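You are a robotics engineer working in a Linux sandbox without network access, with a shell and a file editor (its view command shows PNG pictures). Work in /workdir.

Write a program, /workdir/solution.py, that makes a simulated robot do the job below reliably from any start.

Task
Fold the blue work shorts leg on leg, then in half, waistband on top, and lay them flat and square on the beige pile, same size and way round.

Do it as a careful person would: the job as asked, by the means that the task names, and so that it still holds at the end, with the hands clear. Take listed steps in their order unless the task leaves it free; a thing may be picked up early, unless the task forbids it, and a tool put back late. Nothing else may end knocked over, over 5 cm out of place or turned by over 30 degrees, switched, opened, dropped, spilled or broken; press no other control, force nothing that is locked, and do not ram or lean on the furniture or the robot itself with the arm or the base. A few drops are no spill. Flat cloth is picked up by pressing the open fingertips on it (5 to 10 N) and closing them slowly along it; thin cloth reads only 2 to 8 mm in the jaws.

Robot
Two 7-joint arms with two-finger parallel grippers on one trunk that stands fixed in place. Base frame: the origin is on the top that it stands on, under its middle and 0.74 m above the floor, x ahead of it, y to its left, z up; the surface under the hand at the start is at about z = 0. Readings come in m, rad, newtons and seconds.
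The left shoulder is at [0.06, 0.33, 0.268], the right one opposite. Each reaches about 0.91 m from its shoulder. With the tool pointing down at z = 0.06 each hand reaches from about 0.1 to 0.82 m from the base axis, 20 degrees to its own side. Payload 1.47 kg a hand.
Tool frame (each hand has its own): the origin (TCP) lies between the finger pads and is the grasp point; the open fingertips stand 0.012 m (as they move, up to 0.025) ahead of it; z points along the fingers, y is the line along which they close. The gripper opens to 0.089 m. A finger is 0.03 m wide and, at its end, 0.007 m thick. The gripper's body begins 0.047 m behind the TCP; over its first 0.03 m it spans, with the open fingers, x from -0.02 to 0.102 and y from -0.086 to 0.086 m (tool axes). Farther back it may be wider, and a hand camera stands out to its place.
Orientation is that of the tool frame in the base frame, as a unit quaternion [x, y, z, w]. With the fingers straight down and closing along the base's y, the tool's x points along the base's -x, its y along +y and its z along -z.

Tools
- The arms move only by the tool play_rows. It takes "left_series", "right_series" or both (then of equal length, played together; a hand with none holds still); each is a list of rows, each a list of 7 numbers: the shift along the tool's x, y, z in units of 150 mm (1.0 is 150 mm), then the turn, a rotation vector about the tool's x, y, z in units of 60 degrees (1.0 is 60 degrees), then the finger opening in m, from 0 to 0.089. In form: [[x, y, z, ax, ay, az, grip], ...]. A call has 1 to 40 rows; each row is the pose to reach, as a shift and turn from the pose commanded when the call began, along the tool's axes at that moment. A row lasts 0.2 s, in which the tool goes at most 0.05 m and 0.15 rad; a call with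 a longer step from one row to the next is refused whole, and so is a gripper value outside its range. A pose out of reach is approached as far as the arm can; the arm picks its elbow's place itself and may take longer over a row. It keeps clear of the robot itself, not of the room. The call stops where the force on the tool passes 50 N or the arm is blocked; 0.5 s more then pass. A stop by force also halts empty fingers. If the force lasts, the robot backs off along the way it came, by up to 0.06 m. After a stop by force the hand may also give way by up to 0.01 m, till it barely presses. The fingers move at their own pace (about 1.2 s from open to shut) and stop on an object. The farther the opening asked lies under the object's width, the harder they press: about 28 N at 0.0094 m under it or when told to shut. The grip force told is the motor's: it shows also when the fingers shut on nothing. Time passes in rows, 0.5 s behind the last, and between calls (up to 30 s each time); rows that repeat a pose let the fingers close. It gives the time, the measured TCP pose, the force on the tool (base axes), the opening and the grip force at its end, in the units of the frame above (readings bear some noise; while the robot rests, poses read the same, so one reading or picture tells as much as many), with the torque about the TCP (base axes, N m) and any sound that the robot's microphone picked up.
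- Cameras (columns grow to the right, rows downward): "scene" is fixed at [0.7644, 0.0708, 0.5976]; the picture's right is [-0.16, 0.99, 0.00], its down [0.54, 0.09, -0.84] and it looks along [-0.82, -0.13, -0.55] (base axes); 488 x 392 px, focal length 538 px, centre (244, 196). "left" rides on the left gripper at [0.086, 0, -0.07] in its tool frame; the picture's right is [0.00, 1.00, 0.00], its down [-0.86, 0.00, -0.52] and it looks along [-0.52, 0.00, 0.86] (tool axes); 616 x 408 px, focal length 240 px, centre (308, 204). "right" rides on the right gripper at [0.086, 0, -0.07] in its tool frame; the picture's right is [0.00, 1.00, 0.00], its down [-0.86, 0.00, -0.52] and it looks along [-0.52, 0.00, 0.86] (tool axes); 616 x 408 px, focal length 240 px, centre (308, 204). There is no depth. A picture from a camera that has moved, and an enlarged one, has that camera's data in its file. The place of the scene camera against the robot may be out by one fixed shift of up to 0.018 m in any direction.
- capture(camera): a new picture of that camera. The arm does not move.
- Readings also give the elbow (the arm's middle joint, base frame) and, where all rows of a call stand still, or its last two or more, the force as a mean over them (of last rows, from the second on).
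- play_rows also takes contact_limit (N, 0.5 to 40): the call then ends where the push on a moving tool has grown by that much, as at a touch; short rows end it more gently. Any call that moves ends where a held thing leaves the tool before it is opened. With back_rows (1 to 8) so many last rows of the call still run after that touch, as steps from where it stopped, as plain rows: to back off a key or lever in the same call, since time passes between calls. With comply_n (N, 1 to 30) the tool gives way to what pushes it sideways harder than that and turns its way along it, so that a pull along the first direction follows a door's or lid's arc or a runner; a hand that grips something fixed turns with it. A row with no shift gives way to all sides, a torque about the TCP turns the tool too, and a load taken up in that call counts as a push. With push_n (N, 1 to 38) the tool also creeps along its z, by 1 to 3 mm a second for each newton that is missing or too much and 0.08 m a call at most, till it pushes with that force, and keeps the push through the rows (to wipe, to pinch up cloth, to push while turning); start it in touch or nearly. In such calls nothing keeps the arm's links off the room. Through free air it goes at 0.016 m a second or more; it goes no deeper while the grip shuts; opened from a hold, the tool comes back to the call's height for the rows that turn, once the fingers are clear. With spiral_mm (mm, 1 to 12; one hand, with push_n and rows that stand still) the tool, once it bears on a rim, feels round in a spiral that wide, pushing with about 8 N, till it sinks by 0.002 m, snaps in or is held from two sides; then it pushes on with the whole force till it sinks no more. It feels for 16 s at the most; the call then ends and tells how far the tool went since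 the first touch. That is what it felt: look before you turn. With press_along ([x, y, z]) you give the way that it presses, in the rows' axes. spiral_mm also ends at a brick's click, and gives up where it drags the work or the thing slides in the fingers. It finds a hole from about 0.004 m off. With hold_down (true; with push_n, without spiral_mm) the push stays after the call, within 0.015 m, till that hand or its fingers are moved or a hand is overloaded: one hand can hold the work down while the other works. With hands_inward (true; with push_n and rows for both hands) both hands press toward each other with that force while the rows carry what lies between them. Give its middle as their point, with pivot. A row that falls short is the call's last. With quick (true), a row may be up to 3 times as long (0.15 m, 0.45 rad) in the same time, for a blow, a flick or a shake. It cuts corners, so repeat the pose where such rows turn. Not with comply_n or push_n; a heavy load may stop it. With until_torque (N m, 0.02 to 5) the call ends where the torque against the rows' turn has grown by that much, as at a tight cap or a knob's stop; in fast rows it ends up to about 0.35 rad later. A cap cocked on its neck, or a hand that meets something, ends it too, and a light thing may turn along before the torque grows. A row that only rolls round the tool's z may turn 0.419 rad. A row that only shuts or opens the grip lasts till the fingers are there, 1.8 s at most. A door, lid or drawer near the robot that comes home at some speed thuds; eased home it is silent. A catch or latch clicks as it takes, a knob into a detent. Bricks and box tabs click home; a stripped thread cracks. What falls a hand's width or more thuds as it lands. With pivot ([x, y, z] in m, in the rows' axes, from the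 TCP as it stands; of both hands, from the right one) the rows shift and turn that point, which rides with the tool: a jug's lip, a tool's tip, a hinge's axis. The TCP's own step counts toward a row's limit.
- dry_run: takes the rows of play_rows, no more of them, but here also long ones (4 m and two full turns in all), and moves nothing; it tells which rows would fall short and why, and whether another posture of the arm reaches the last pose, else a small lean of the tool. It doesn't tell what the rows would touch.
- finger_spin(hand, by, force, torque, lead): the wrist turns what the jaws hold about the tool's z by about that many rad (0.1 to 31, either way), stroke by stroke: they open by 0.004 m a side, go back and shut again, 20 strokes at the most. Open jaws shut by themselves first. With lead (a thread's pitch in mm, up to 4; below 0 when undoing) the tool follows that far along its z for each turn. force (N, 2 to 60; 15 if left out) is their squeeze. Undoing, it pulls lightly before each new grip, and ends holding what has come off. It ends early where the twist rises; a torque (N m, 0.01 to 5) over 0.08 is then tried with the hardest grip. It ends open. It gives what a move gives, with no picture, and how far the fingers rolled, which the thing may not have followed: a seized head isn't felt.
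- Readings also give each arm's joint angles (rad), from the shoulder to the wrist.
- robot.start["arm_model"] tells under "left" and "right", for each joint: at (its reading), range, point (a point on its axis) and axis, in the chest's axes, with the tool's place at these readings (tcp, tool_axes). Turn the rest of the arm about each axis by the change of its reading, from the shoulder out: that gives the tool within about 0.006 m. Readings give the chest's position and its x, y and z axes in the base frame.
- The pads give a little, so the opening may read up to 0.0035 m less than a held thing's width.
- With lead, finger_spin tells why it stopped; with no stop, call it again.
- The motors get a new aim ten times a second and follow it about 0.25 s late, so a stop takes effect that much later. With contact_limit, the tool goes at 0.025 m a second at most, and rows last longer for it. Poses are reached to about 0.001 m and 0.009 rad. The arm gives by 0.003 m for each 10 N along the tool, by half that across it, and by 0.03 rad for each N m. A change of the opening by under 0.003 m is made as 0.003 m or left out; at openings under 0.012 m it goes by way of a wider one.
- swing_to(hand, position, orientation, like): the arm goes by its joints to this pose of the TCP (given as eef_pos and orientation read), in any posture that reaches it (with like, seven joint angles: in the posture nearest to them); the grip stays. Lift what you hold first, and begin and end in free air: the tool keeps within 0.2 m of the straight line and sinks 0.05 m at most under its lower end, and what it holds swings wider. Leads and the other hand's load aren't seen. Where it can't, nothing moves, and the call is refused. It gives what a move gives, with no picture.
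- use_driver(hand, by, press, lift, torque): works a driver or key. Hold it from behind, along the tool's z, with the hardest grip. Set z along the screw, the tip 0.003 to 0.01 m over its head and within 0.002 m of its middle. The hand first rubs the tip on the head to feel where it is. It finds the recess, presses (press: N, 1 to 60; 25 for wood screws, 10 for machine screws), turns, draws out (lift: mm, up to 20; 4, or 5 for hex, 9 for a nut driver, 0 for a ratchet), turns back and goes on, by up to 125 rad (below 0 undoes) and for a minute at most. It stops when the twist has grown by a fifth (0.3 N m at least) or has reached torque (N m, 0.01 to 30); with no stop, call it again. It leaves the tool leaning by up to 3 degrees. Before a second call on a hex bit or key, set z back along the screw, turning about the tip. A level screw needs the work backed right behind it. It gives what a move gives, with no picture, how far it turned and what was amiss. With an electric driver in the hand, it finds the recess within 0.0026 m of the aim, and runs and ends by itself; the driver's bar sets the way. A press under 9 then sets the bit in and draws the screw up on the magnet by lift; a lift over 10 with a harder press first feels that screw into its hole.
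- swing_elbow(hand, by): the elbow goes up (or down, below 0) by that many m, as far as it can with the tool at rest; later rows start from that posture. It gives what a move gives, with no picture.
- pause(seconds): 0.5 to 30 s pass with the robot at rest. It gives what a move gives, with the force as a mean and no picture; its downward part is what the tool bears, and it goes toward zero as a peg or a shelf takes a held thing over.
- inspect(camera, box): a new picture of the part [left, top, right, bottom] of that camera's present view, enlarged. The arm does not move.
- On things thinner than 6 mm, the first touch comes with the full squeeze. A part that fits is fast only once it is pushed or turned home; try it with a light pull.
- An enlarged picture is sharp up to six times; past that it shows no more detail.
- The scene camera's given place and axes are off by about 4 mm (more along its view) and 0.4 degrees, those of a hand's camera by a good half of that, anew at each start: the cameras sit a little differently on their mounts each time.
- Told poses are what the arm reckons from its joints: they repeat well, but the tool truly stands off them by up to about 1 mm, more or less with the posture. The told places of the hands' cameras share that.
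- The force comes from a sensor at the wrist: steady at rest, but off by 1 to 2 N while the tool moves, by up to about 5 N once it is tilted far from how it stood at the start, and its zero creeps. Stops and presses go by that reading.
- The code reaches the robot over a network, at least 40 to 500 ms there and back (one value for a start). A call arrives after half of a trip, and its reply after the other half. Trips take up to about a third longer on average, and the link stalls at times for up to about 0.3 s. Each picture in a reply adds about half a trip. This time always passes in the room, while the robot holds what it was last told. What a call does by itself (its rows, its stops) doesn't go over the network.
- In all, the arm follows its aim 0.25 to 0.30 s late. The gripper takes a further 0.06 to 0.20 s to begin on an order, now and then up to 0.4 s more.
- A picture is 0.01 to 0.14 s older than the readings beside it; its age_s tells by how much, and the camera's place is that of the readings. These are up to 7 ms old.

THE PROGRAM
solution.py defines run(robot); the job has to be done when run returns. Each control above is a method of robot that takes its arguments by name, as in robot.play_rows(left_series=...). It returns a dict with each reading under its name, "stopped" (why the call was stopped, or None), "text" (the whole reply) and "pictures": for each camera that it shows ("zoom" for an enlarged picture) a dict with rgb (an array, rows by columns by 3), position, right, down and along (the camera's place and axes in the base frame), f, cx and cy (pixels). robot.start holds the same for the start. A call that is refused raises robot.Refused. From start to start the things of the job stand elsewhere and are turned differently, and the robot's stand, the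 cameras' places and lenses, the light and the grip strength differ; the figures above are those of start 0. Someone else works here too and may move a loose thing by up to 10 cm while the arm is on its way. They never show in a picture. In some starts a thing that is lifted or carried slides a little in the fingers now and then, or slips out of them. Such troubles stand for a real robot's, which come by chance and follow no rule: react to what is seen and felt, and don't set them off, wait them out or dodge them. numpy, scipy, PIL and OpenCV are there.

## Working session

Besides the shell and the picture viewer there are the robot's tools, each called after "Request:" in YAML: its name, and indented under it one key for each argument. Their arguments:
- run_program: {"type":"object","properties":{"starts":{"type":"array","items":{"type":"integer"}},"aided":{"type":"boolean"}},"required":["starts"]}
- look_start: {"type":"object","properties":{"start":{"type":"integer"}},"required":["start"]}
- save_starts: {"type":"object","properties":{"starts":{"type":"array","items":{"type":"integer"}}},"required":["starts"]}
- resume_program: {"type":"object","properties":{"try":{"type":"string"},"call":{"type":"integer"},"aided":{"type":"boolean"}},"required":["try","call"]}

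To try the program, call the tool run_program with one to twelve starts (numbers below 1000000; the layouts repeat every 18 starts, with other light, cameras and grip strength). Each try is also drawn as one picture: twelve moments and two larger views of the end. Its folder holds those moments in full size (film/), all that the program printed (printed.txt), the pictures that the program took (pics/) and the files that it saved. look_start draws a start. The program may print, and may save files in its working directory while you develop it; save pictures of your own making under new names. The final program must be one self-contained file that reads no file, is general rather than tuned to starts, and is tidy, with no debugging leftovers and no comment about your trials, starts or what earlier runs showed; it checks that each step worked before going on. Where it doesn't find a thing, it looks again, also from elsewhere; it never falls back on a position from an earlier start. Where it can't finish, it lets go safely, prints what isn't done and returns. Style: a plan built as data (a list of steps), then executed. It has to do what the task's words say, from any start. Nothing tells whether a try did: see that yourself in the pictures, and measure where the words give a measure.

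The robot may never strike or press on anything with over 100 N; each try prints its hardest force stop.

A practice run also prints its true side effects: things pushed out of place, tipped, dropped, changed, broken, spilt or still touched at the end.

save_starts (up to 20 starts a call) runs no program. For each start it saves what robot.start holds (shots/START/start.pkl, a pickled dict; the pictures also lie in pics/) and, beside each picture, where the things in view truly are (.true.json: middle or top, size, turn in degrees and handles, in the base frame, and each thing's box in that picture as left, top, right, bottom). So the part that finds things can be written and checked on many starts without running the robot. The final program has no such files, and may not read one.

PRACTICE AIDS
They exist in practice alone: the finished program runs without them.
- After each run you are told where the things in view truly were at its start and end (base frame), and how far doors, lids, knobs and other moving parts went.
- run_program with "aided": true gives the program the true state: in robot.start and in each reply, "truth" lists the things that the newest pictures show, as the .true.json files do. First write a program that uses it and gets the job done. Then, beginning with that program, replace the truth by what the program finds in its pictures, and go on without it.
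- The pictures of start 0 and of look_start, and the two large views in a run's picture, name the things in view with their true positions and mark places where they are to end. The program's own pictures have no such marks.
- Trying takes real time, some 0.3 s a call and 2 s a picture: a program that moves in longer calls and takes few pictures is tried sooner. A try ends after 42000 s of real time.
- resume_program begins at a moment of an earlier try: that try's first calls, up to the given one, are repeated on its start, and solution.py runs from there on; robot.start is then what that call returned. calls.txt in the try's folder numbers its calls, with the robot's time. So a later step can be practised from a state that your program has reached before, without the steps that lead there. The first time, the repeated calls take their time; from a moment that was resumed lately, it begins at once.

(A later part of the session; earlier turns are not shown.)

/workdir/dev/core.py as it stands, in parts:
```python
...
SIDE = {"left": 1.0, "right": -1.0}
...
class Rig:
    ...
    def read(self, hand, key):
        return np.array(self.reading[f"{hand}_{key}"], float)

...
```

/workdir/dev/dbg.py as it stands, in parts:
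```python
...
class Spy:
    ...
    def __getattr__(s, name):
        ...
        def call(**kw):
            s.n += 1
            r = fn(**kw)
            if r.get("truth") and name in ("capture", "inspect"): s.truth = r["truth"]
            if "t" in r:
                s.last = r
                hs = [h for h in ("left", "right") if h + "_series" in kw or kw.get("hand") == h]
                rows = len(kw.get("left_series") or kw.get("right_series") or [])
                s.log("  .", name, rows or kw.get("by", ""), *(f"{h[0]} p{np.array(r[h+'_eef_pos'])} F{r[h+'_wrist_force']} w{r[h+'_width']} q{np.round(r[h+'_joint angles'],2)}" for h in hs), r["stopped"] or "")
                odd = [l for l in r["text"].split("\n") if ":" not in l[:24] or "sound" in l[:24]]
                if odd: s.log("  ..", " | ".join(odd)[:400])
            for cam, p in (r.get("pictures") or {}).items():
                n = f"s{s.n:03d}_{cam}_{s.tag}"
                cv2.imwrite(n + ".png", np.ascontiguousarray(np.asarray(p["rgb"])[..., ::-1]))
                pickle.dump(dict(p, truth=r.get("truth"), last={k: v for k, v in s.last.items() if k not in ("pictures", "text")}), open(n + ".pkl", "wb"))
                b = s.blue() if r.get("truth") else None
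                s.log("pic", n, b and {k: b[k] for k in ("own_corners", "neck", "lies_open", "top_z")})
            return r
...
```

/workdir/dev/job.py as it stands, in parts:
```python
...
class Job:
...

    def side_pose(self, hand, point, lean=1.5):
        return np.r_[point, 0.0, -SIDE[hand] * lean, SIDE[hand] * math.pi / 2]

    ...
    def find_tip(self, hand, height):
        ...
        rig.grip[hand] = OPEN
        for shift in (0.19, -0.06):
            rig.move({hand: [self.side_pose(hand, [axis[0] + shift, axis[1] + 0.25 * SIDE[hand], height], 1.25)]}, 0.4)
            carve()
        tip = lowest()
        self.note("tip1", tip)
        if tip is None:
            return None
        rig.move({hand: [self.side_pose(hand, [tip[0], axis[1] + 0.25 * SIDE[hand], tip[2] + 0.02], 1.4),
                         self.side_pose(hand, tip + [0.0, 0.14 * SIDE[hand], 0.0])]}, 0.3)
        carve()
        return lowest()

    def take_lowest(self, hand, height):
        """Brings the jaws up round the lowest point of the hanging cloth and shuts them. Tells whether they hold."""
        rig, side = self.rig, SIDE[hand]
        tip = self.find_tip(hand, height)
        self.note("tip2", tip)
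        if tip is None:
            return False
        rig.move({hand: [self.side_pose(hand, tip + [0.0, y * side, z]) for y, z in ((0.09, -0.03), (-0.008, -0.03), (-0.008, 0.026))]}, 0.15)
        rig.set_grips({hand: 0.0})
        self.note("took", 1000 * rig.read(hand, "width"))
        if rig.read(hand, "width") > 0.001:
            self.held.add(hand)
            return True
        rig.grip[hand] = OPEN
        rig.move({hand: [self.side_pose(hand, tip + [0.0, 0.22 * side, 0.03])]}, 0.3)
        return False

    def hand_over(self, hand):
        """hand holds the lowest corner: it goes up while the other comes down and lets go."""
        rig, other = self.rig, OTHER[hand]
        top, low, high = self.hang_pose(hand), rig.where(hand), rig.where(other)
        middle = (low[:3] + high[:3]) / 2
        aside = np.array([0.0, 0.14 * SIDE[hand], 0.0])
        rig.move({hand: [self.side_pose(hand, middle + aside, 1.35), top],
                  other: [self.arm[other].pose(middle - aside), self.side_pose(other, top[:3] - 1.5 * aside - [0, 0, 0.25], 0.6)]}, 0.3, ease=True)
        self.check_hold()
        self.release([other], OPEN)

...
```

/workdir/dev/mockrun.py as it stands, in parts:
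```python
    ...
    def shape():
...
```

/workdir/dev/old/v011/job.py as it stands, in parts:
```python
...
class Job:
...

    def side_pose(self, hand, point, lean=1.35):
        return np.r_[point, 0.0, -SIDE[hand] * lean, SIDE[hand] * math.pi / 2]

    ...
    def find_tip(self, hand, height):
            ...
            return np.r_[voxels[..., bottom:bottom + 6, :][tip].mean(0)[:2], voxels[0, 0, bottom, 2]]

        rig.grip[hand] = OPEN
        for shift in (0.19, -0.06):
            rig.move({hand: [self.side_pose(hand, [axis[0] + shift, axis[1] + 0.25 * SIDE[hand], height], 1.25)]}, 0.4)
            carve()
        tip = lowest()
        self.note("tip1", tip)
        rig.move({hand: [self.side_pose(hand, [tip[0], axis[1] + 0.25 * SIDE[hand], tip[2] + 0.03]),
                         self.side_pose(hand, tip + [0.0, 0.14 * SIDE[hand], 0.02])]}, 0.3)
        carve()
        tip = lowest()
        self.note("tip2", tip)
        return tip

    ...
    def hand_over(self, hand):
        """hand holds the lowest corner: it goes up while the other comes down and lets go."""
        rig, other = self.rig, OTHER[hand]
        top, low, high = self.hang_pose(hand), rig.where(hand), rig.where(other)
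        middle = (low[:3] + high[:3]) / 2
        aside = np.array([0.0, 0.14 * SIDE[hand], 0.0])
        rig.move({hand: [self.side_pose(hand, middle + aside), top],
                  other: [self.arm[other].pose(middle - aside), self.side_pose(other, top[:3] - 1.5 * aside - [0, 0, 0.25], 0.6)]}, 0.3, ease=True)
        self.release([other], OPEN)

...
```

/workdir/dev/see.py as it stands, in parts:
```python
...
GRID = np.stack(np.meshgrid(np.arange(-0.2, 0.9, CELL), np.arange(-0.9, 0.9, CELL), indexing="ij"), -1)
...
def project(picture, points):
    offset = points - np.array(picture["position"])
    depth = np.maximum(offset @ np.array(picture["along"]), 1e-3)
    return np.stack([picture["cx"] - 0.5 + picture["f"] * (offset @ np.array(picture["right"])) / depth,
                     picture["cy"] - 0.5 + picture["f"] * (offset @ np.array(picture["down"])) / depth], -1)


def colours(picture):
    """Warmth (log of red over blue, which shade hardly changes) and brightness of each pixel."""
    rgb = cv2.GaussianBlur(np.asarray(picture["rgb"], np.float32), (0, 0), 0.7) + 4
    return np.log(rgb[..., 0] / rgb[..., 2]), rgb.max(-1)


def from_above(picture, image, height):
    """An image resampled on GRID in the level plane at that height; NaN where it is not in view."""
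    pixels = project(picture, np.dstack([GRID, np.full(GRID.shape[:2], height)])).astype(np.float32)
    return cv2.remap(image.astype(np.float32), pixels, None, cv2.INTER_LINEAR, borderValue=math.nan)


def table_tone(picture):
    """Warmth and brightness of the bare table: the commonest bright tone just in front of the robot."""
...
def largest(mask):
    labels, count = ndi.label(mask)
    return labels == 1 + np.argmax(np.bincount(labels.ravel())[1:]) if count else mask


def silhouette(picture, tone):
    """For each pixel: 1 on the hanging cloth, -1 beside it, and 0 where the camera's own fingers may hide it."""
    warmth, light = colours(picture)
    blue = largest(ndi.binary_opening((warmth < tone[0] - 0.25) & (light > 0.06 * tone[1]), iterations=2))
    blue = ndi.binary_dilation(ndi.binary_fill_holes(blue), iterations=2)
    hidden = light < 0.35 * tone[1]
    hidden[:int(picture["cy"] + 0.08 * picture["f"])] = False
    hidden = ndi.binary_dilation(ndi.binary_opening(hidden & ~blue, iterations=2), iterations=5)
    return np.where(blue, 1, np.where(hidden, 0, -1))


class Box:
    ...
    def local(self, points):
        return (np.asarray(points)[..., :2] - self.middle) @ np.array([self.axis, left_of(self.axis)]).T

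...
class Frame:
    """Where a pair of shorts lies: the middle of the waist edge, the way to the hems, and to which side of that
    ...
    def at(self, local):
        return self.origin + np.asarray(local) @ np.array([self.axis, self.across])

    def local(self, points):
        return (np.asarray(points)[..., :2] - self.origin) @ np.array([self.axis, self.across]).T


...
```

View /tmp/m.png

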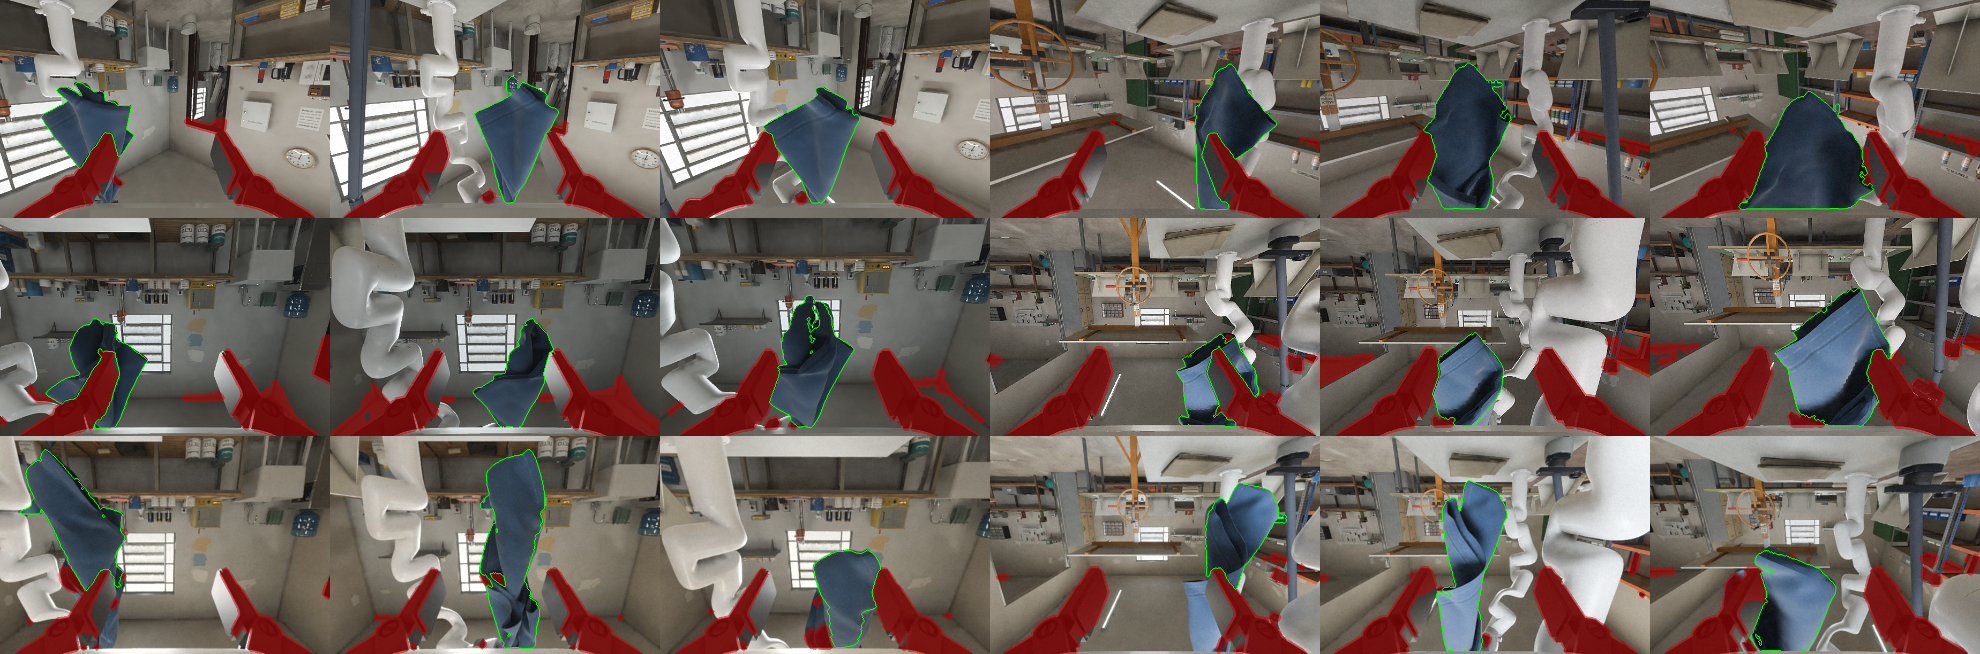

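```bash
cd /workdir; python3 - <<'E'
s=open('/workdir/dev/see.py').read()
s=s.replace('''    blue = largest(ndi.binary_opening((warmth < tone[0] - 0.25) & (light > 0.06 * tone[1]), iterations=2))
    blue = ndi.binary_dilation(ndi.binary_fill_holes(blue), iterations=2)
''','''    blue = ndi.binary_opening(ndi.binary_closing(warmth < tone[0] - 0.25, iterations=1), iterations=2)
    blue = ndi.binary_propagation(ndi.binary_opening(blue & (warmth < tone[0] - 0.42), iterations=4), mask=blue)
    blue = ndi.binary_dilation(ndi.binary_fill_holes(ndi.binary_closing(blue, iterations=3)), iterations=2)
''')
open('/workdir/dev/see.py','w').write(s)
s=open('/workdir/dev/job.py').read()
s=s.replace("def side_pose(self, hand, point, lean=1.5):\n        return np.r_[point, ","def side_pose(self, hand, point, lean=1.35):\n        return np.r_[point[:2], max(point[2], 0.17), ")
s=s.replace("tip[2] + 0.02], 1.4),","tip[2] + 0.03]),").replace("tip + [0.0, 0.14 * SIDE[hand], 0.0])]}, 0.3)","tip + [0.0, 0.14 * SIDE[hand], 0.02])]}, 0.3)")
s=s.replace("((0.09, -0.03), (-0.008, -0.03), (-0.008, 0.026))","((0.08, -0.025), (-0.008, -0.025), (-0.008, 0.026))").replace("middle + aside, 1.35)","middle + aside)")
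open('/workdir/dev/job.py','w').write(s)
E
python3 - <<'E'
import sys,pickle,glob,time; sys.path.insert(0,'/workdir/dev')
from job import *
ims=[]
for s in (110,43,76,55,90):
    d=f'/workdir/runs/011_start{s}'
    for f in sorted(glob.glob(d+'/s*tip*.pkl'))[:6]:
        p=pickle.load(open(f,'rb')); h=f.split('/')[-1].split('_')[1]
        tone=table_tone(pickle.load(open(glob.glob(f'{d}/s00[34]_{h}_round.pkl')[0],'rb')))
        t=time.time(); S=silhouette(p,tone); im=np.asarray(p['rgb']).copy()
        im[S==0]=im[S==0]//2+np.array([100,0,0],np.uint8); im[(S==1)&~ndi.binary_erosion(S==1,iterations=2)]=(0,255,0)
        ims.append(cv2.resize(im,(300,198)))
cv2.imwrite('/tmp/m.png',np.vstack([np.hstack(ims[i:i+6]) for i in (0,6,12,18,24)])[...,::-1])
E
python3 dev/mockrun.py 3 | cut -c1-200
```

```text
LAYOUT 3
    round [ 0.25 -0.09] [0.7 1.1] [0.23 0.03] 0.14011886656291495 1.0 [ 0.34 -0.28] {'left': (array([-0.,  1.]), np.float64(0.385))}
    place 0.7000000000000002 [ 0.15 -0.27] 0.0
    place 0.5282825960906389 [ 0.22 -0.29] 0.0
round      t  6.0 | l y 0.34 pole0.25 e0.000 v0.00 sw-0.58 -0.0 -0.8  0.4  2.2  0.2  1.4  0.3 | r y 0.36 pole0.09 e0.000 v0.00 sw 0.58 -0.2 -0.6  0.4  1.9  0.2  1.5  0.3
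hang       t 49.0 | l y 0.33 pole0.13 e0.000 v0.45 sw-1.56 -1.1 -0.8  1.0  1.0  1.9  0.9 -0.6 | r y 0.66 pole0.27 e0.000 v0.32 sw-0.14  0.3 -0.3 -0.5  2.7  1.2  1.4  0.7
wide       t 71.0 | l y 0.31 pole0.14 e0.000 v0.44 sw-0.58 -0.0 -0.8  0.4  2.2  0.2  1.4  0.3 | r y 0.59 pole0.25 e0.000 v0.21 sw 0.00  0.3 -0.6  0.0  1.5 -0.1  1.9  0.3
waist      t100.4 | l y 0.30 pole0.11 e0.000 v0.41 sw-0.58 -0.0 -0.8  0.4  2.2  0.2  1.4  0.3 | r y 0.46 pole0.26 e0.000 v0.29 sw 0.00  0.2 -0.5  0.0  1.5 -0.1  1.9  0.2
legs       t139.8 | l y 0.31 pole0.25 e0.000 v0.15 sw-0.58 -0.0 -0.8  0.4  2.2  0.2  1.4  0.3 | r y 0.41 pole0.23 e0.000 v0.38 sw 0.00  0.3 -0.6  0.0  1.5 -0.1  1.9  0.2
pile       t169.8 | l y 0.32 pole0.15 e0.000 v0.41 sw-0.58 -0.0 -0.8  0.4  2.2  0.2  1.4  0.3 | r y 0.39 pole0.17 e0.000 v0.33 sw 0.00  0.3 -0.6  0.0  1.5 -0.1  1.9  0.3
[('hang', -0.021), ('hang', -0.017), ('wide', 0.05), ('waist', -0.047), ('pile', -0.026), ('pile', -0.035)]
```

View /tmp/m.png

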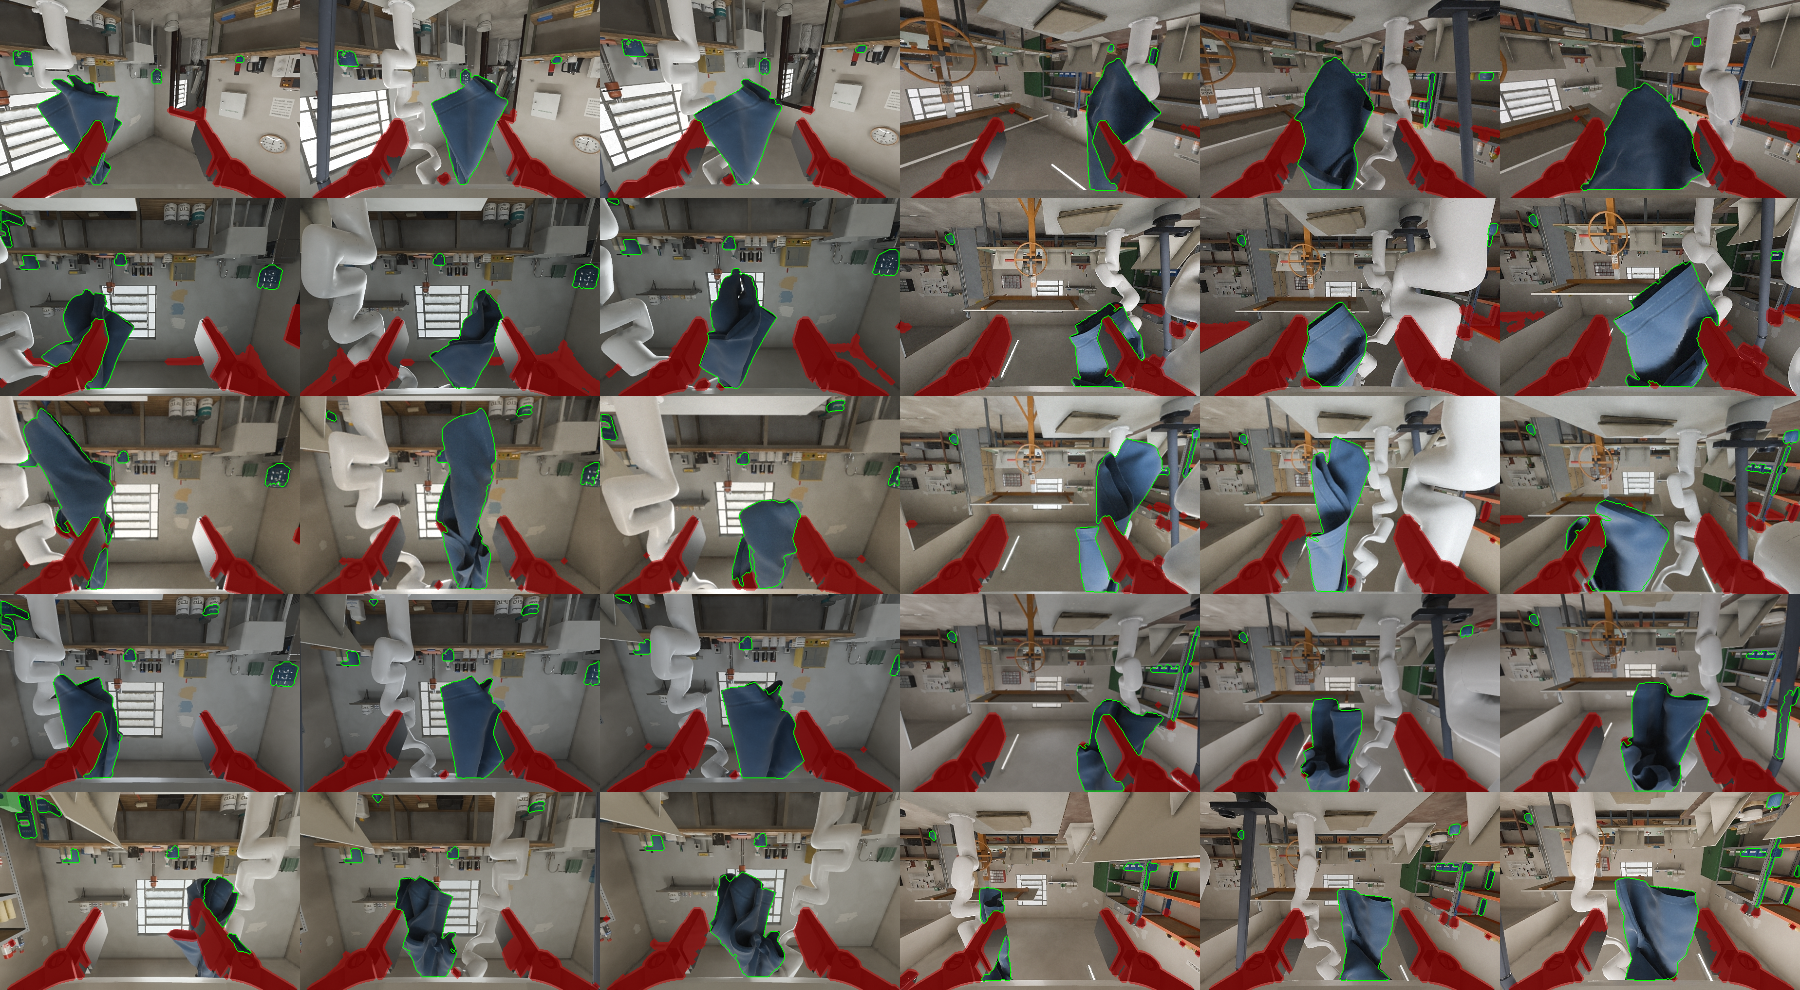

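Request:
run_program:
  starts: [129,130,133,127,140,126]
  aided: true

```text
start 129: the program ran to its end; ended at 141 s after 66 calls; force stops 0; side effects: crew shorts is still touched; picture: runs/012_start129/film.png
truly, at the start (base frame, m): blue work shorts middle [0.342, -0.21, 0.027], its own corners (two of the hem, then the upper outer ends) [[0.296, -0.174, 0.002], [0.308, -0.298, 0.001], [0.302, -0.24, 0.013], [0.253, -0.213, 0.001]], the middle of its top edge [0.323, -0.351, 0.034], 24% lying open; folded beige work shorts middle [0.342, 0.203, 0.024], turned 98.0 degrees; folded beige work shorts middle [0.348, 0.2, 0.008], turned 96.0 degrees
truly, at the end (base frame, m): blue work shorts middle [0.187, -0.351, 0.012], its own corners (two of the hem, then the upper outer ends) [[0.165, -0.615, 0.003], [0.118, 0.055, 0.018], [0.362, -0.359, 0.002], [0.112, -0.616, 0.029]], the middle of its top edge [0.234, -0.496, 0.001], 44% lying open; folded beige work shorts middle [0.342, 0.203, 0.024], turned 98.0 degrees; folded beige work shorts middle [0.348, 0.2, 0.008], turned 96.0 degrees

start 130: the program ran to its end; ended at 145 s after 68 calls; force stops 0; side effects: crew shorts is still touched; picture: runs/012_start130/film.png
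truly, at the start (base frame, m): blue work shorts middle [0.351, -0.213, 0.027], its own corners (two of the hem, then the upper outer ends) [[0.311, -0.172, 0.002], [0.306, -0.296, 0.001], [0.307, -0.239, 0.013], [0.262, -0.204, 0.001]], the middle of its top edge [0.314, -0.351, 0.034], 24% lying open; folded beige work shorts middle [0.349, 0.238, 0.024], turned 78.0 degrees; folded beige work shorts middle [0.351, 0.228, 0.008], turned 75.0 degrees
truly, at the end (base frame, m): blue work shorts middle [0.181, -0.278, 0.013], its own corners (two of the hem, then the upper outer ends) [[0.12, -0.565, 0.016], [0.106, 0.129, 0.015], [0.372, -0.28, 0.008], [0.111, -0.54, 0.026]], the middle of its top edge [0.233, -0.419, 0.001], 42% lying open; folded beige work shorts middle [0.328, 0.222, 0.024], turned 79.0 degrees; folded beige work shorts middle [0.352, 0.233, 0.008], turned 80.0 degrees

start 133: the program ran to its end; ended at 150 s after 77 calls; force stops 0; side effects: none; picture: runs/012_start133/film.png
truly, at the start (base frame, m): blue work shorts middle [0.257, -0.231, 0.027], its own corners (two of the hem, then the upper outer ends) [[0.221, -0.186, 0.001], [0.205, -0.31, 0.001], [0.212, -0.252, 0.013], [0.17, -0.214, 0.001]], the middle of its top edge [0.208, -0.365, 0.033], 24% lying open; folded beige work shorts middle [0.32, 0.16, 0.024], turned 105.0 degrees; folded beige work shorts middle [0.328, 0.153, 0.008], turned 102.0 degrees
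truly, at the end (base frame, m): blue work shorts middle [0.26, -0.297, 0.007], its own corners (two of the hem, then the upper outer ends) [[0.567, -0.226, 0.02], [0.164, -0.618, 0.028], [0.379, -0.261, 0.008], [0.139, -0.024, 0.002]], the middle of its top edge [0.238, -0.126, 0.006], 59% lying open; folded beige work shorts middle [0.32, 0.16, 0.024], turned 105.0 degrees; folded beige work shorts middle [0.328, 0.153, 0.008], turned 102.0 degrees

start 127: the program ran to its end; ended at 241 s after 90 calls; force stops 0; side effects: none; picture: runs/012_start127/film.png
truly, at the start (base frame, m): blue work shorts middle [0.359, -0.054, 0.027], its own corners (two of the hem, then the upper outer ends) [[0.335, -0.002, 0.001], [0.289, -0.118, 0.001], [0.31, -0.064, 0.013], [0.279, -0.017, 0.001]], the middle of its top edge [0.278, -0.172, 0.034], 24% lying open
truly, at the end (base frame, m): blue work shorts middle [0.396, 0.348, 0.042], its own corners (two of the hem, then the upper outer ends) [[0.338, 0.503, 0.034], [0.311, 0.526, 0.031], [0.268, 0.399, 0.058], [0.279, 0.401, 0.064]], the middle of its top edge [0.256, 0.224, 0.054], 30% lying open; folded beige work shorts middle [0.38, 0.379, 0.024], turned 85.0 degrees; folded beige work shorts middle [0.388, 0.373, 0.008], turned 82.0 degrees

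start 140: the program ran to its end; ended at 197 s after 94 calls; force stops 0; side effects: none; picture: runs/012_start140/film.png
truly, at the start (base frame, m): blue work shorts middle [0.182, -0.078, 0.027], its own corners (two of the hem, then the upper outer ends) [[0.175, -0.02, 0.002], [0.095, -0.116, 0.001], [0.132, -0.071, 0.013], [0.117, -0.017, 0.001]], the middle of its top edge [0.068, -0.164, 0.033], 24% lying open; folded beige work shorts middle [0.507, 0.339, 0.024], turned 40.0 degrees; folded beige work shorts middle [0.509, 0.33, 0.008], turned 38.0 degrees
truly, at the end (base frame, m): blue work shorts middle [0.447, 0.298, 0.042], its own corners (two of the hem, then the upper outer ends) [[0.575, 0.46, 0.04], [0.314, 0.217, 0.001], [0.364, 0.444, 0.037], [0.464, 0.455, 0.053]], the middle of its top edge [0.319, 0.352, 0.07], 39% lying open; folded beige work shorts middle [0.513, 0.348, 0.024], turned 40.0 degrees; folded beige work shorts middle [0.514, 0.336, 0.008], turned 38.0 degrees

start 126: the program ran to its end; ended at 161 s after 82 calls; force stops 0; side effects: none; picture: runs/012_start126/film.png
truly, at the start (base frame, m): blue work shorts middle [0.244, -0.018, 0.027], its own corners (two of the hem, then the upper outer ends) [[0.284, -0.059, 0.002], [0.29, 0.065, 0.001], [0.288, 0.008, 0.013], [0.333, -0.027, 0.001]], the middle of its top edge [0.282, 0.12, 0.034], 24% lying open; folded beige work shorts middle [0.309, -0.406, 0.024], turned -91.0 degrees; folded beige work shorts middle [0.301, -0.406, 0.008], turned -94.0 degrees
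truly, at the end (base frame, m): blue work shorts middle [0.348, 0.118, 0.007], its own corners (two of the hem, then the upper outer ends) [[0.215, -0.199, 0.003], [0.189, 0.435, -0.047], [0.562, 0.295, 0.007], [0.493, -0.041, 0.003]], the middle of its top edge [0.559, 0.111, 0.009], 60% lying open; folded beige work shorts middle [0.309, -0.406, 0.024], turned -91.0 degrees; folded beige work shorts middle [0.301, -0.406, 0.008], turned -94.0 degrees
```

```bash
cd /workdir; for s in 129 130 133 127 140 126; do echo "#### $s"; grep -v "\]   \.\|\] pic\|tip1\|survey\|stretch\|\] end" runs/012_start$s/log.txt | cut -c1-200 | sed 's/np.float64//g; s/array//g'; done; YR="(-0.7,0.6)" COLS=6 python3 dev/tops.py 012 "t_wide,t_waist,t_legs,t_pile,t_recover" 0.004
```

```text
#### 129
[0 t0.0] variant {}
[0 t0.0] == round
[4 t7.3] round [ 0.251 -0.086] [0.698 1.103] [0.231 0.035] 0.1365150995152251 1.0 [ 0.34 -0.27] {'left': (([-0.,  1.]), (0.3850000000000125))}
[5 t10.6] == hang
[9 t20.2] pinch {'right': (([ 0.251, -0.099,  0.033]), (10.0))}
[19 t36.6] tip2 [ 0.398 -0.221  0.24 ]
[21 t43.6] took 3.2
[21 t43.6] span 0.5339558127785483
[30 t60.0] tip2 [ 0.336 -0.313  0.375]
[32 t66.3] took 0.0
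[41 t80.7] tip2 [ 0.317 -0.291  0.35 ]
[43 t90.2] took 4.8
[43 t90.2] span 0.48807165457543217
[52 t107.2] tip2 [ 0.328 -0.325  0.19 ]
[54 t116.7] took 3.2
[54 t116.7] span 0.6541516032235952
[54 t116.7] == wide
[54 t116.7] place 0.7000000000000002 [ 0.145 -0.285] 0.0
[66 t140.1] hips 0.020546125373923106 (([ 0.322, -0.267]), (-2.891659572716705))
[66 t140.1] TROUBLE the waistband does not lie flat
#### 130
[0 t0.0] variant {'fold_along': True, 'fold_inset': 0.014}
[0 t0.0] == round
[4 t7.5] round [0.251 0.019] [0.698 1.103] [0.185 0.12 ] -0.22354648517118036 1.0 [ 0.34 -0.22] {'left': (([-0.,  1.]), (0.49000000000001337))}
[5 t10.7] == hang
[9 t23.9] pinch {'right': (([ 0.27 , -0.087,  0.031]), (4.4))}
[17 t36.5] tip2 [ 0.364 -0.145  0.255]
[20 t47.1] took 4.0
[20 t47.1] span 0.5187623058781353
[28 t62.4] tip2 [ 0.353 -0.309  0.325]
[30 t68.6] took 0.0
[39 t82.1] tip2 [ 0.354 -0.26   0.31 ]
[41 t89.0] took 5.6
[41 t89.0] span 0.5267960895830568
[51 t108.5] tip2 [ 0.303 -0.208  0.185]
[54 t115.2] took 2.4
[54 t115.2] span 0.6553590008537306
[54 t115.2] == wide
[54 t115.2] place 0.6473933374453471 [ 0.145 -0.21 ] 0.0
[68 t143.9] hips 0.01897161264677421 (([ 0.303, -0.136]), (-2.807465873184828))
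[68 t143.9] TROUBLE the waistband does not lie flat
#### 133
[0 t0.0] variant {'fold_width': 0.065, 'fold_inset': 0.026, 'fold_sweep': 0.04}
[0 t0.0] == round
[4 t5.4] round [ 0.203 -0.131] [0.705 1.103] [ 0.232 -0.026] 0.24440714954308795 1.0 [ 0.34 -0.28] {'left': (([-0.,  1.]), (0.3400000000000121))}
[5 t8.1] == hang
[11 t23.2] pinch {'right': (([ 0.211, -0.104,  0.034]), (3.2))}
[19 t34.9] tip2 [ 0.406 -0.228  0.275]
[21 t43.0] took 3.7
[21 t43.0] span 0.4974980803983067
[30 t58.7] tip2 [ 0.291 -0.243  0.18 ]
[32 t64.5] took 2.1
[32 t64.5] span 0.6545242623463243
[32 t64.5] == wide
[32 t64.5] place 0.7000000000000002 [ 0.145 -0.315] 0.0
[45 t88.3] hips 0.008602971398234963 (([ 0.514, -0.306]), (-3.139671913926784))
[45 t88.3] TROUBLE the waistband does not lie flat
[45 t88.3] == recover
[47 t88.3] hips 0.00839641276560295 (([ 0.513, -0.31 ]), (3.126325039043465))
[47 t88.3] == hang
[53 t104.4] pinch {'right': (([ 0.133, -0.014,  0.03 ]), (3.9))}
[62 t120.9] tip2 [ 0.388 -0.37   0.12 ]
[64 t125.0] took 1.6
[64 t125.0] span 0.6386356864441574
[64 t125.0] == wide
[64 t125.0] place 0.7000000000000002 [ 0.145 -0.315] 0.0
[77 t149.1] hips 0.02675811010702004 (([ 0.386, -0.103]), (-2.040817358830304))
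[77 t149.1] TROUBLE the waistband does not lie flat
#### 127
[0 t0.0] variant {'sweep': 0.0, 'fold_along': True, 'fold_inset': 0.02, 'fold_width': 0.07}
[0 t0.0] == round
[4 t8.5] round [0.251 0.12 ] [0.698 1.095] [0.229 0.224] -0.10050853236091939 1.0 [ 0.34 -0.11] {}
[5 t12.9] == hang
[9 t26.8] pinch {'right': (([0.33 , 0.079, 0.032]), (6.7))}
[16 t40.0] tip2 [ 0.373 -0.039  0.265]
[18 t49.4] took 3.6
[18 t49.4] span 0.5090207657846584
[26 t66.2] tip2 [ 0.305 -0.164  0.195]
[28 t73.5] took 3.6
[28 t73.5] span 0.641819928017197
[28 t73.5] == wide
[28 t73.5] place 0.5800875114295999 [ 0.19  -0.165] 0.0
[40 t100.1] hips 0.002169448350033635 (([ 0.511, -0.159]), (-3.082177747202074))
[40 t100.1] == waist
[40 t100.1] hips 0.002169448350033635 (([ 0.511, -0.159]), (-3.082177747202074))
[43 t111.9] pinch {'left': (([0.483, 0.006, 0.029]), (9.5)), 'right': (([ 0.504, -0.329,  0.027]), (4.8))}
[43 t111.9] place 0.5114390949458695 [ 0.22 -0.18] 0.3490658503988659
[47 t121.0] hang
[56 t138.5] hips 0.0029930514583437692 (([ 0.184, -0.195]), (0.3335401015503052))
[56 t138.5] covered 1.0
[56 t138.5] == legs
[59 t153.6] pinch {'right': (([ 0.256, -0.348,  0.029]), (7.6))}
[65 t165.6] hem [ 0.214 -0.257]
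[69 t182.2] pinch {'right': (([ 0.466, -0.35 ,  0.026]), (3.9))}
[76 t199.1] strip 0.0027785618312434336 [-0.008  0.006] -0.04622755268948486
[76 t199.1] == pile
[76 t199.1] edges [0.011 0.266]
[79 t214.0] pinch {'right': (([ 0.407, -0.091,  0.03 ]), (7.3)), 'left': (([0.346, 0.114, 0.03 ]), (7.6))}
[80 t217.7] hang -5.28767172053264
[82 t222.7] hang -1.6307873526241952
[90 t239.0] result [ 0.011  0.273 -0.012  0.295] 0.07206875 0.0067213123043150585
#### 140
[0 t0.0] variant {'page_width': 0.04, 'waist_width': 0.04, 'fold_width': 0.04, 'fold_inset': 0.014, 'fold_sweep': 0.03}
[0 t0.0] == round
[4 t7.5] round [0.271 0.119] [0.69  1.103] [0.307 0.344] -0.879825036047567 1.0 [ 0.347 -0.01 ] {}
[5 t10.9] == hang
[9 t18.5] pinch {'right': (([0.211, 0.055, 0.034]), (5.6))}
[16 t29.1] tip2 [0.368 0.047 0.265]
[18 t37.7] took 4.4
[18 t37.7] span 0.50671565004448
[26 t52.0] tip2 [ 0.353 -0.021  0.19 ]
[28 t60.6] took 3.2
[28 t60.6] span 0.6437382930974357
[28 t60.6] == wide
[28 t60.6] place -0.26294792707855347 [0.145 0.18 ] 0.0
[40 t81.9] hips 0.002440977152936544 (([0.487, 0.196]), (-3.056180808777783))
[40 t81.9] == waist
[40 t81.9] hips 0.002440977152936544 (([0.487, 0.196]), (-3.056180808777783))
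[43 t89.9] pinch {'left': (([0.455, 0.363, 0.06 ]), (3.2)), 'right': (([0.485, 0.028, 0.03 ]), (3.2))}
[43 t89.9] place 0.3057186591395751 [0.235 0.06 ] -0.6981317007977318
[46 t96.8] hang
[56 t113.0] hips 0.002311016890631067 (([0.228, 0.068]), (-0.758649804529508))
[56 t113.0] covered 1.0
[56 t113.0] == legs
[60 t122.8] pinch {'right': (([ 0.126, -0.064,  0.029]), (4.8))}
[68 t135.8] hem [ 0.222 -0.231]
[71 t147.0] pinch {'right': (([ 0.244, -0.241,  0.029]), (2.8))}
[79 t162.4] strip 0.0028525150255023527 [-0.004  0.019] -0.06861127637348341
[79 t162.4] == pile
[79 t162.4] edges [0.005 0.267]
[82 t175.5] pinch {'right': (([ 0.427, -0.084,  0.031]), (8.0)), 'left': (([0.591, 0.066, 0.029]), (3.6))}
[83 t178.7] hang 8.255730643394697
[85 t183.2] hang 4.463216040092243
[94 t196.7] result [-0.018  0.278 -0.094  0.279] 0.08344375 0.010548203517513233
#### 126
[0 t0.0] variant {'fold_sweep': 0.04}
[0 t0.0] == round
[4 t7.7] round [ 0.296 -0.165] [0.698 1.11 ] [ 0.457 -0.238] 3.1010109430756607 1.0 [0.36 0.08] {}
[5 t10.8] == hang
[10 t20.2] pinch {'left': (([ 0.335, -0.13 ,  0.03 ]), (0.0))}
[11 t22.8] TROUBLE the pinch caught nothing
[11 t22.8] == recover
[16 t27.7] hips 0.06393697992676846 (([ 0.207, -0.128]), (1.0086837641028241))
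[16 t27.7] == hang
[20 t36.3] pinch {'left': (([0.257, 0.114, 0.04 ]), (6.7))}
[27 t47.2] tip2 [0.389 0.012 0.305]
[29 t56.0] took 4.8
[29 t56.0] span 0.4715535282446734
[37 t70.1] tip2 [0.358 0.1   0.35 ]
[39 t78.3] took 3.2
[39 t78.3] span 0.4848676004849159
[47 t92.1] tip2 [ 0.37  -0.055  0.24 ]
[49 t96.7] took 0.0
[57 t106.2] tip2 [ 0.365 -0.02   0.24 ]
[59 t114.5] took 4.0
[59 t114.5] span 0.6016037566372072
[67 t129.1] tip2 [0.404 0.054 0.2  ]
[69 t135.1] took 2.4
[69 t135.1] span 0.6361407077054572
[69 t135.1] == wide
[69 t135.1] place 0.5972588170401937 [0.235 0.12 ] 0.0
[82 t160.3] hips 0.02005890946710356 (([0.544, 0.112]), (2.96201798351478))
[82 t160.3] TROUBLE the waistband does not lie flat
```

View /tmp/m.png

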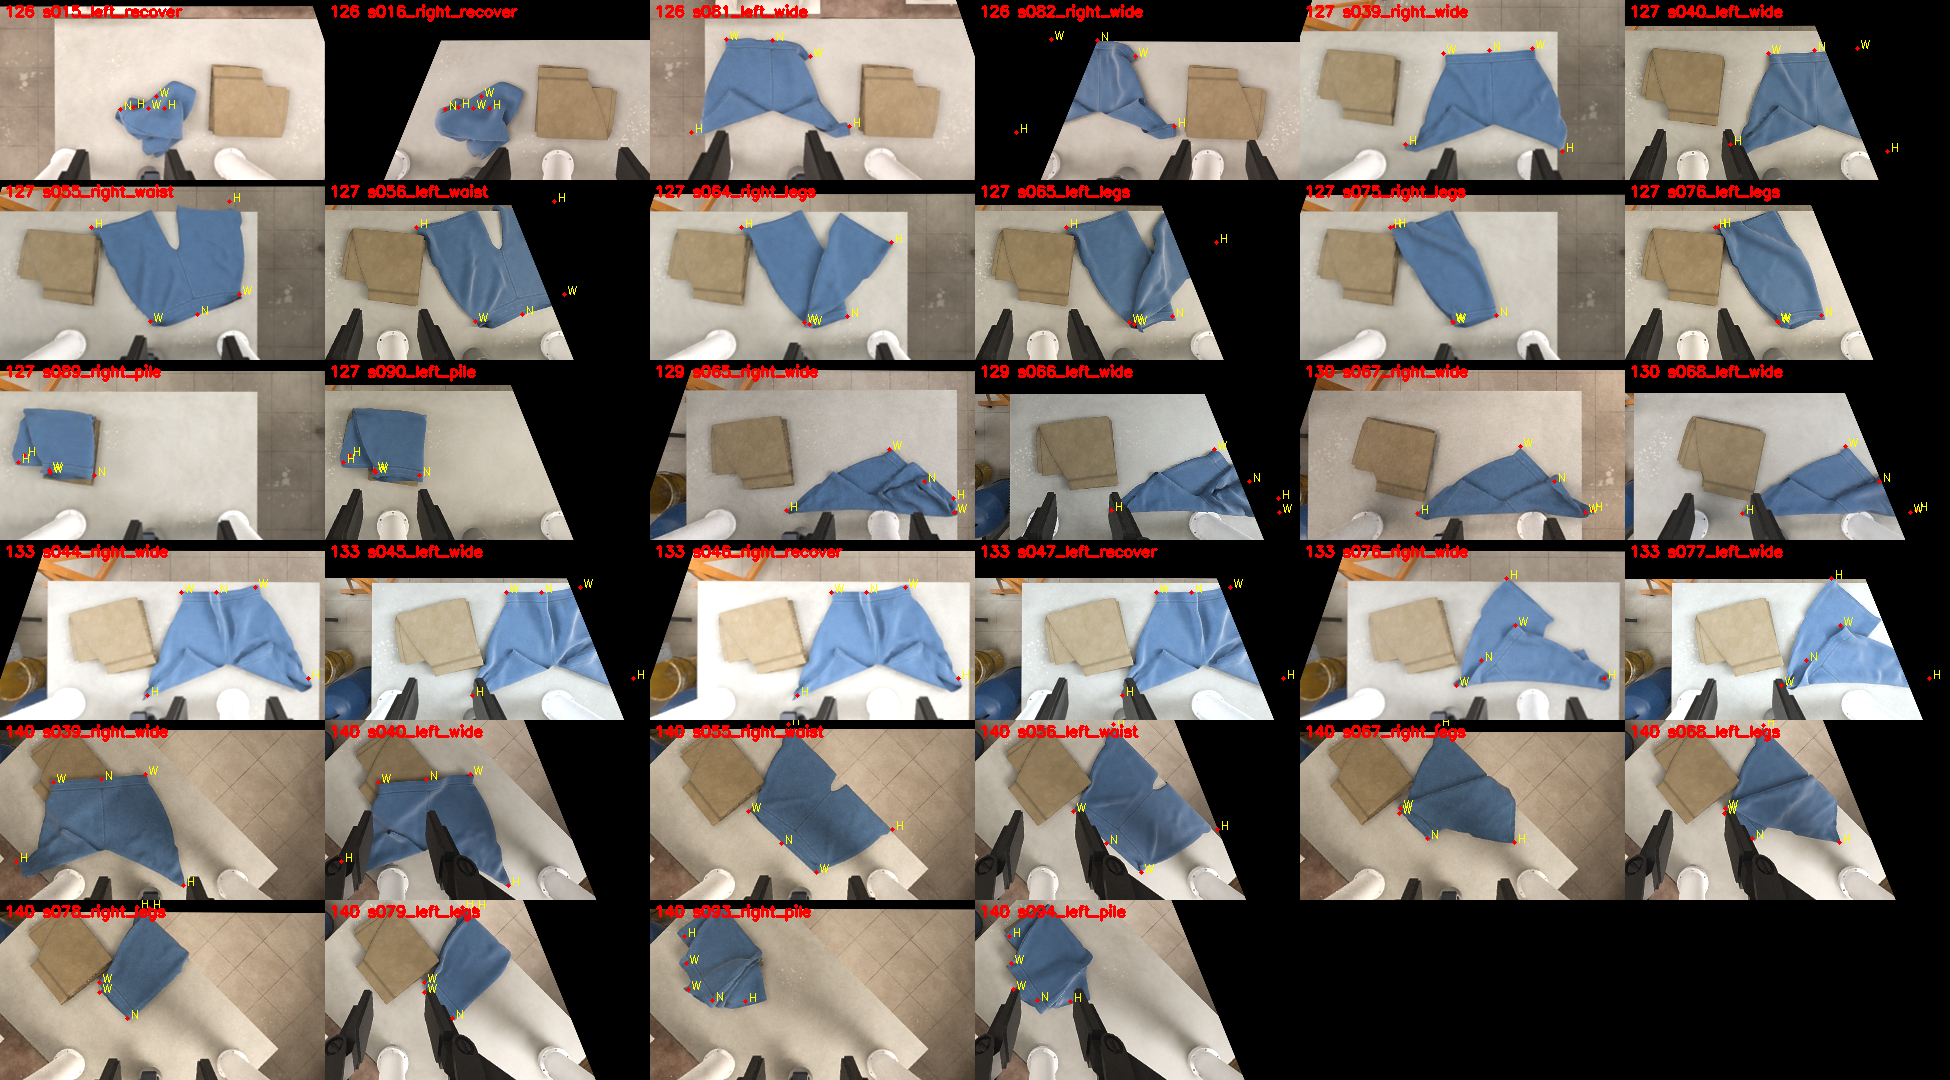

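```bash
cd /workdir; cat > dev/zoom.py <<'E'
import sys,glob,pickle,json; sys.path.insert(0,'/workdir/dev')
from see import *
# usage: zoom.py height half cols file... : top views about the cloth, in the pile's true frame when it lies on the pile
z,half,cols=float(sys.argv[1]),float(sys.argv[2]),int(sys.argv[3]); ims=[]; N=int(min(650,1950/cols))
for f in sum((sorted(glob.glob('/workdir/runs/'+g+'*.pkl')) for g in sys.argv[4:]),[]):
    p=pickle.load(open(f,'rb')); d=f.rsplit('/',1)[0]
    truth=list(p.get('truth') or [])
    for g in sorted(glob.glob(d+'/s*.pkl'))[::-1]:
        if any('beige' in t['name'] for t in truth) and any('blue' in t['name'] for t in truth): break
        if g<=f or z>0.02: truth+=pickle.load(open(g,'rb')).get('truth') or []
    P=[t for t in truth if 'beige' in t['name'] and t['centre'][2]>0.02]; B=[t for t in truth if 'blue' in t['name']]
    if z>0.02 and not P: P=[t for g in glob.glob(f"/workdir/shots/{int(d.split('start')[1].split('_')[0])%18}/pics/*.true.json") for t in json.load(open(g))['things'] if 'beige' in t['name'] and t['centre'][2]>0.02]
    if z>0.02: F=Frame(P[0]['centre'][:2],math.radians(P[0]['yaw']-90))
    elif B: F=Frame(B[0]['centre'][:2],0.0)
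    else:
        W=colours(p)[0]; m=largest(from_above(p,W,z)<-0.45); F=Frame(GRID[m].mean(0),0.0)
    r=2*half/N; u=half-r*np.arange(N); W=F.at(np.stack(np.meshgrid(u,u,indexing='ij'),-1))
    px=project(p,np.dstack([W,np.full(W.shape[:2],z)])).astype(np.float32)
    im=cv2.remap(np.asarray(p['rgb']),px,None,cv2.INTER_CUBIC); im=np.clip(im*(210/np.percentile(im[...,2],90)),0,255).astype(np.uint8)
    pix=lambda q:((half-F.local(np.array(q)))/r)[...,::-1].astype(np.int32)
    if z>0.02: cv2.polylines(im,[pix(F.at(np.array([[1,1],[1,-1],[-1,-1],[-1,1]])*[0.139,0.1585]))],True,(255,0,0),1)
    if B:
        for c,n in zip(B[0]['own_corners']+[B[0]['neck']],'HHWWN'): cv2.circle(im,tuple(map(int,pix(c))),2,(255,0,0),-1); cv2.putText(im,n,tuple(map(int,pix(c))),0,0.5,(255,255,0),1)
        if z>0.02: cv2.polylines(im,[pix(B[0]['corners'])],True,(0,255,0),1); print(f,'corners',np.round(F.local(np.array(B[0]['corners'])),3).tolist(),'top',B[0]['top_z'],'open',B[0]['lies_open'],[k for k in B[0]])
    cv2.putText(im,f.split('runs/')[1][:-4],(4,16),0,0.5,(255,0,0),2); ims.append(im)
ims+=[0*ims[0]]*(-len(ims)%cols)
cv2.imwrite('/tmp/m.png',np.vstack([np.hstack(ims[i:i+cols]) for i in range(0,len(ims),cols)])[...,::-1])
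E
python3 dev/zoom.py 0.045 0.22 3 012_start127/s089 012_start127/s090 012_start140/s094; cp /tmp/m.png /tmp/m1.png;  python3 dev/zoom.py 0.01 0.34 3 012_start127/s055 012_start127/s064 012_start127/s075 012_start140/s055 012_start140/s067 012_start140/s078
```

```text
/workdir/runs/012_start127/s089_right_pile.pkl corners [[0.122, 0.112], [-0.082, 0.14], [-0.112, -0.168], [0.132, -0.154]] top 0.073 open 0.3 ['name', 'centre', 'corners', 'top_z', 'own_corners', 'lies_open', 'neck']
/workdir/runs/012_start127/s090_left_pile.pkl corners [[0.122, 0.112], [-0.082, 0.14], [-0.112, -0.168], [0.132, -0.154]] top 0.073 open 0.3 ['name', 'centre', 'corners', 'top_z', 'own_corners', 'lies_open', 'neck']
/workdir/runs/012_start140/s094_left_pile.pkl corners [[0.145, 0.114], [-0.051, 0.125], [-0.161, -0.1], [0.038, -0.283]] top 0.081 open 0.39 ['name', 'centre', 'corners', 'top_z', 'own_corners', 'lies_open', 'neck']
```

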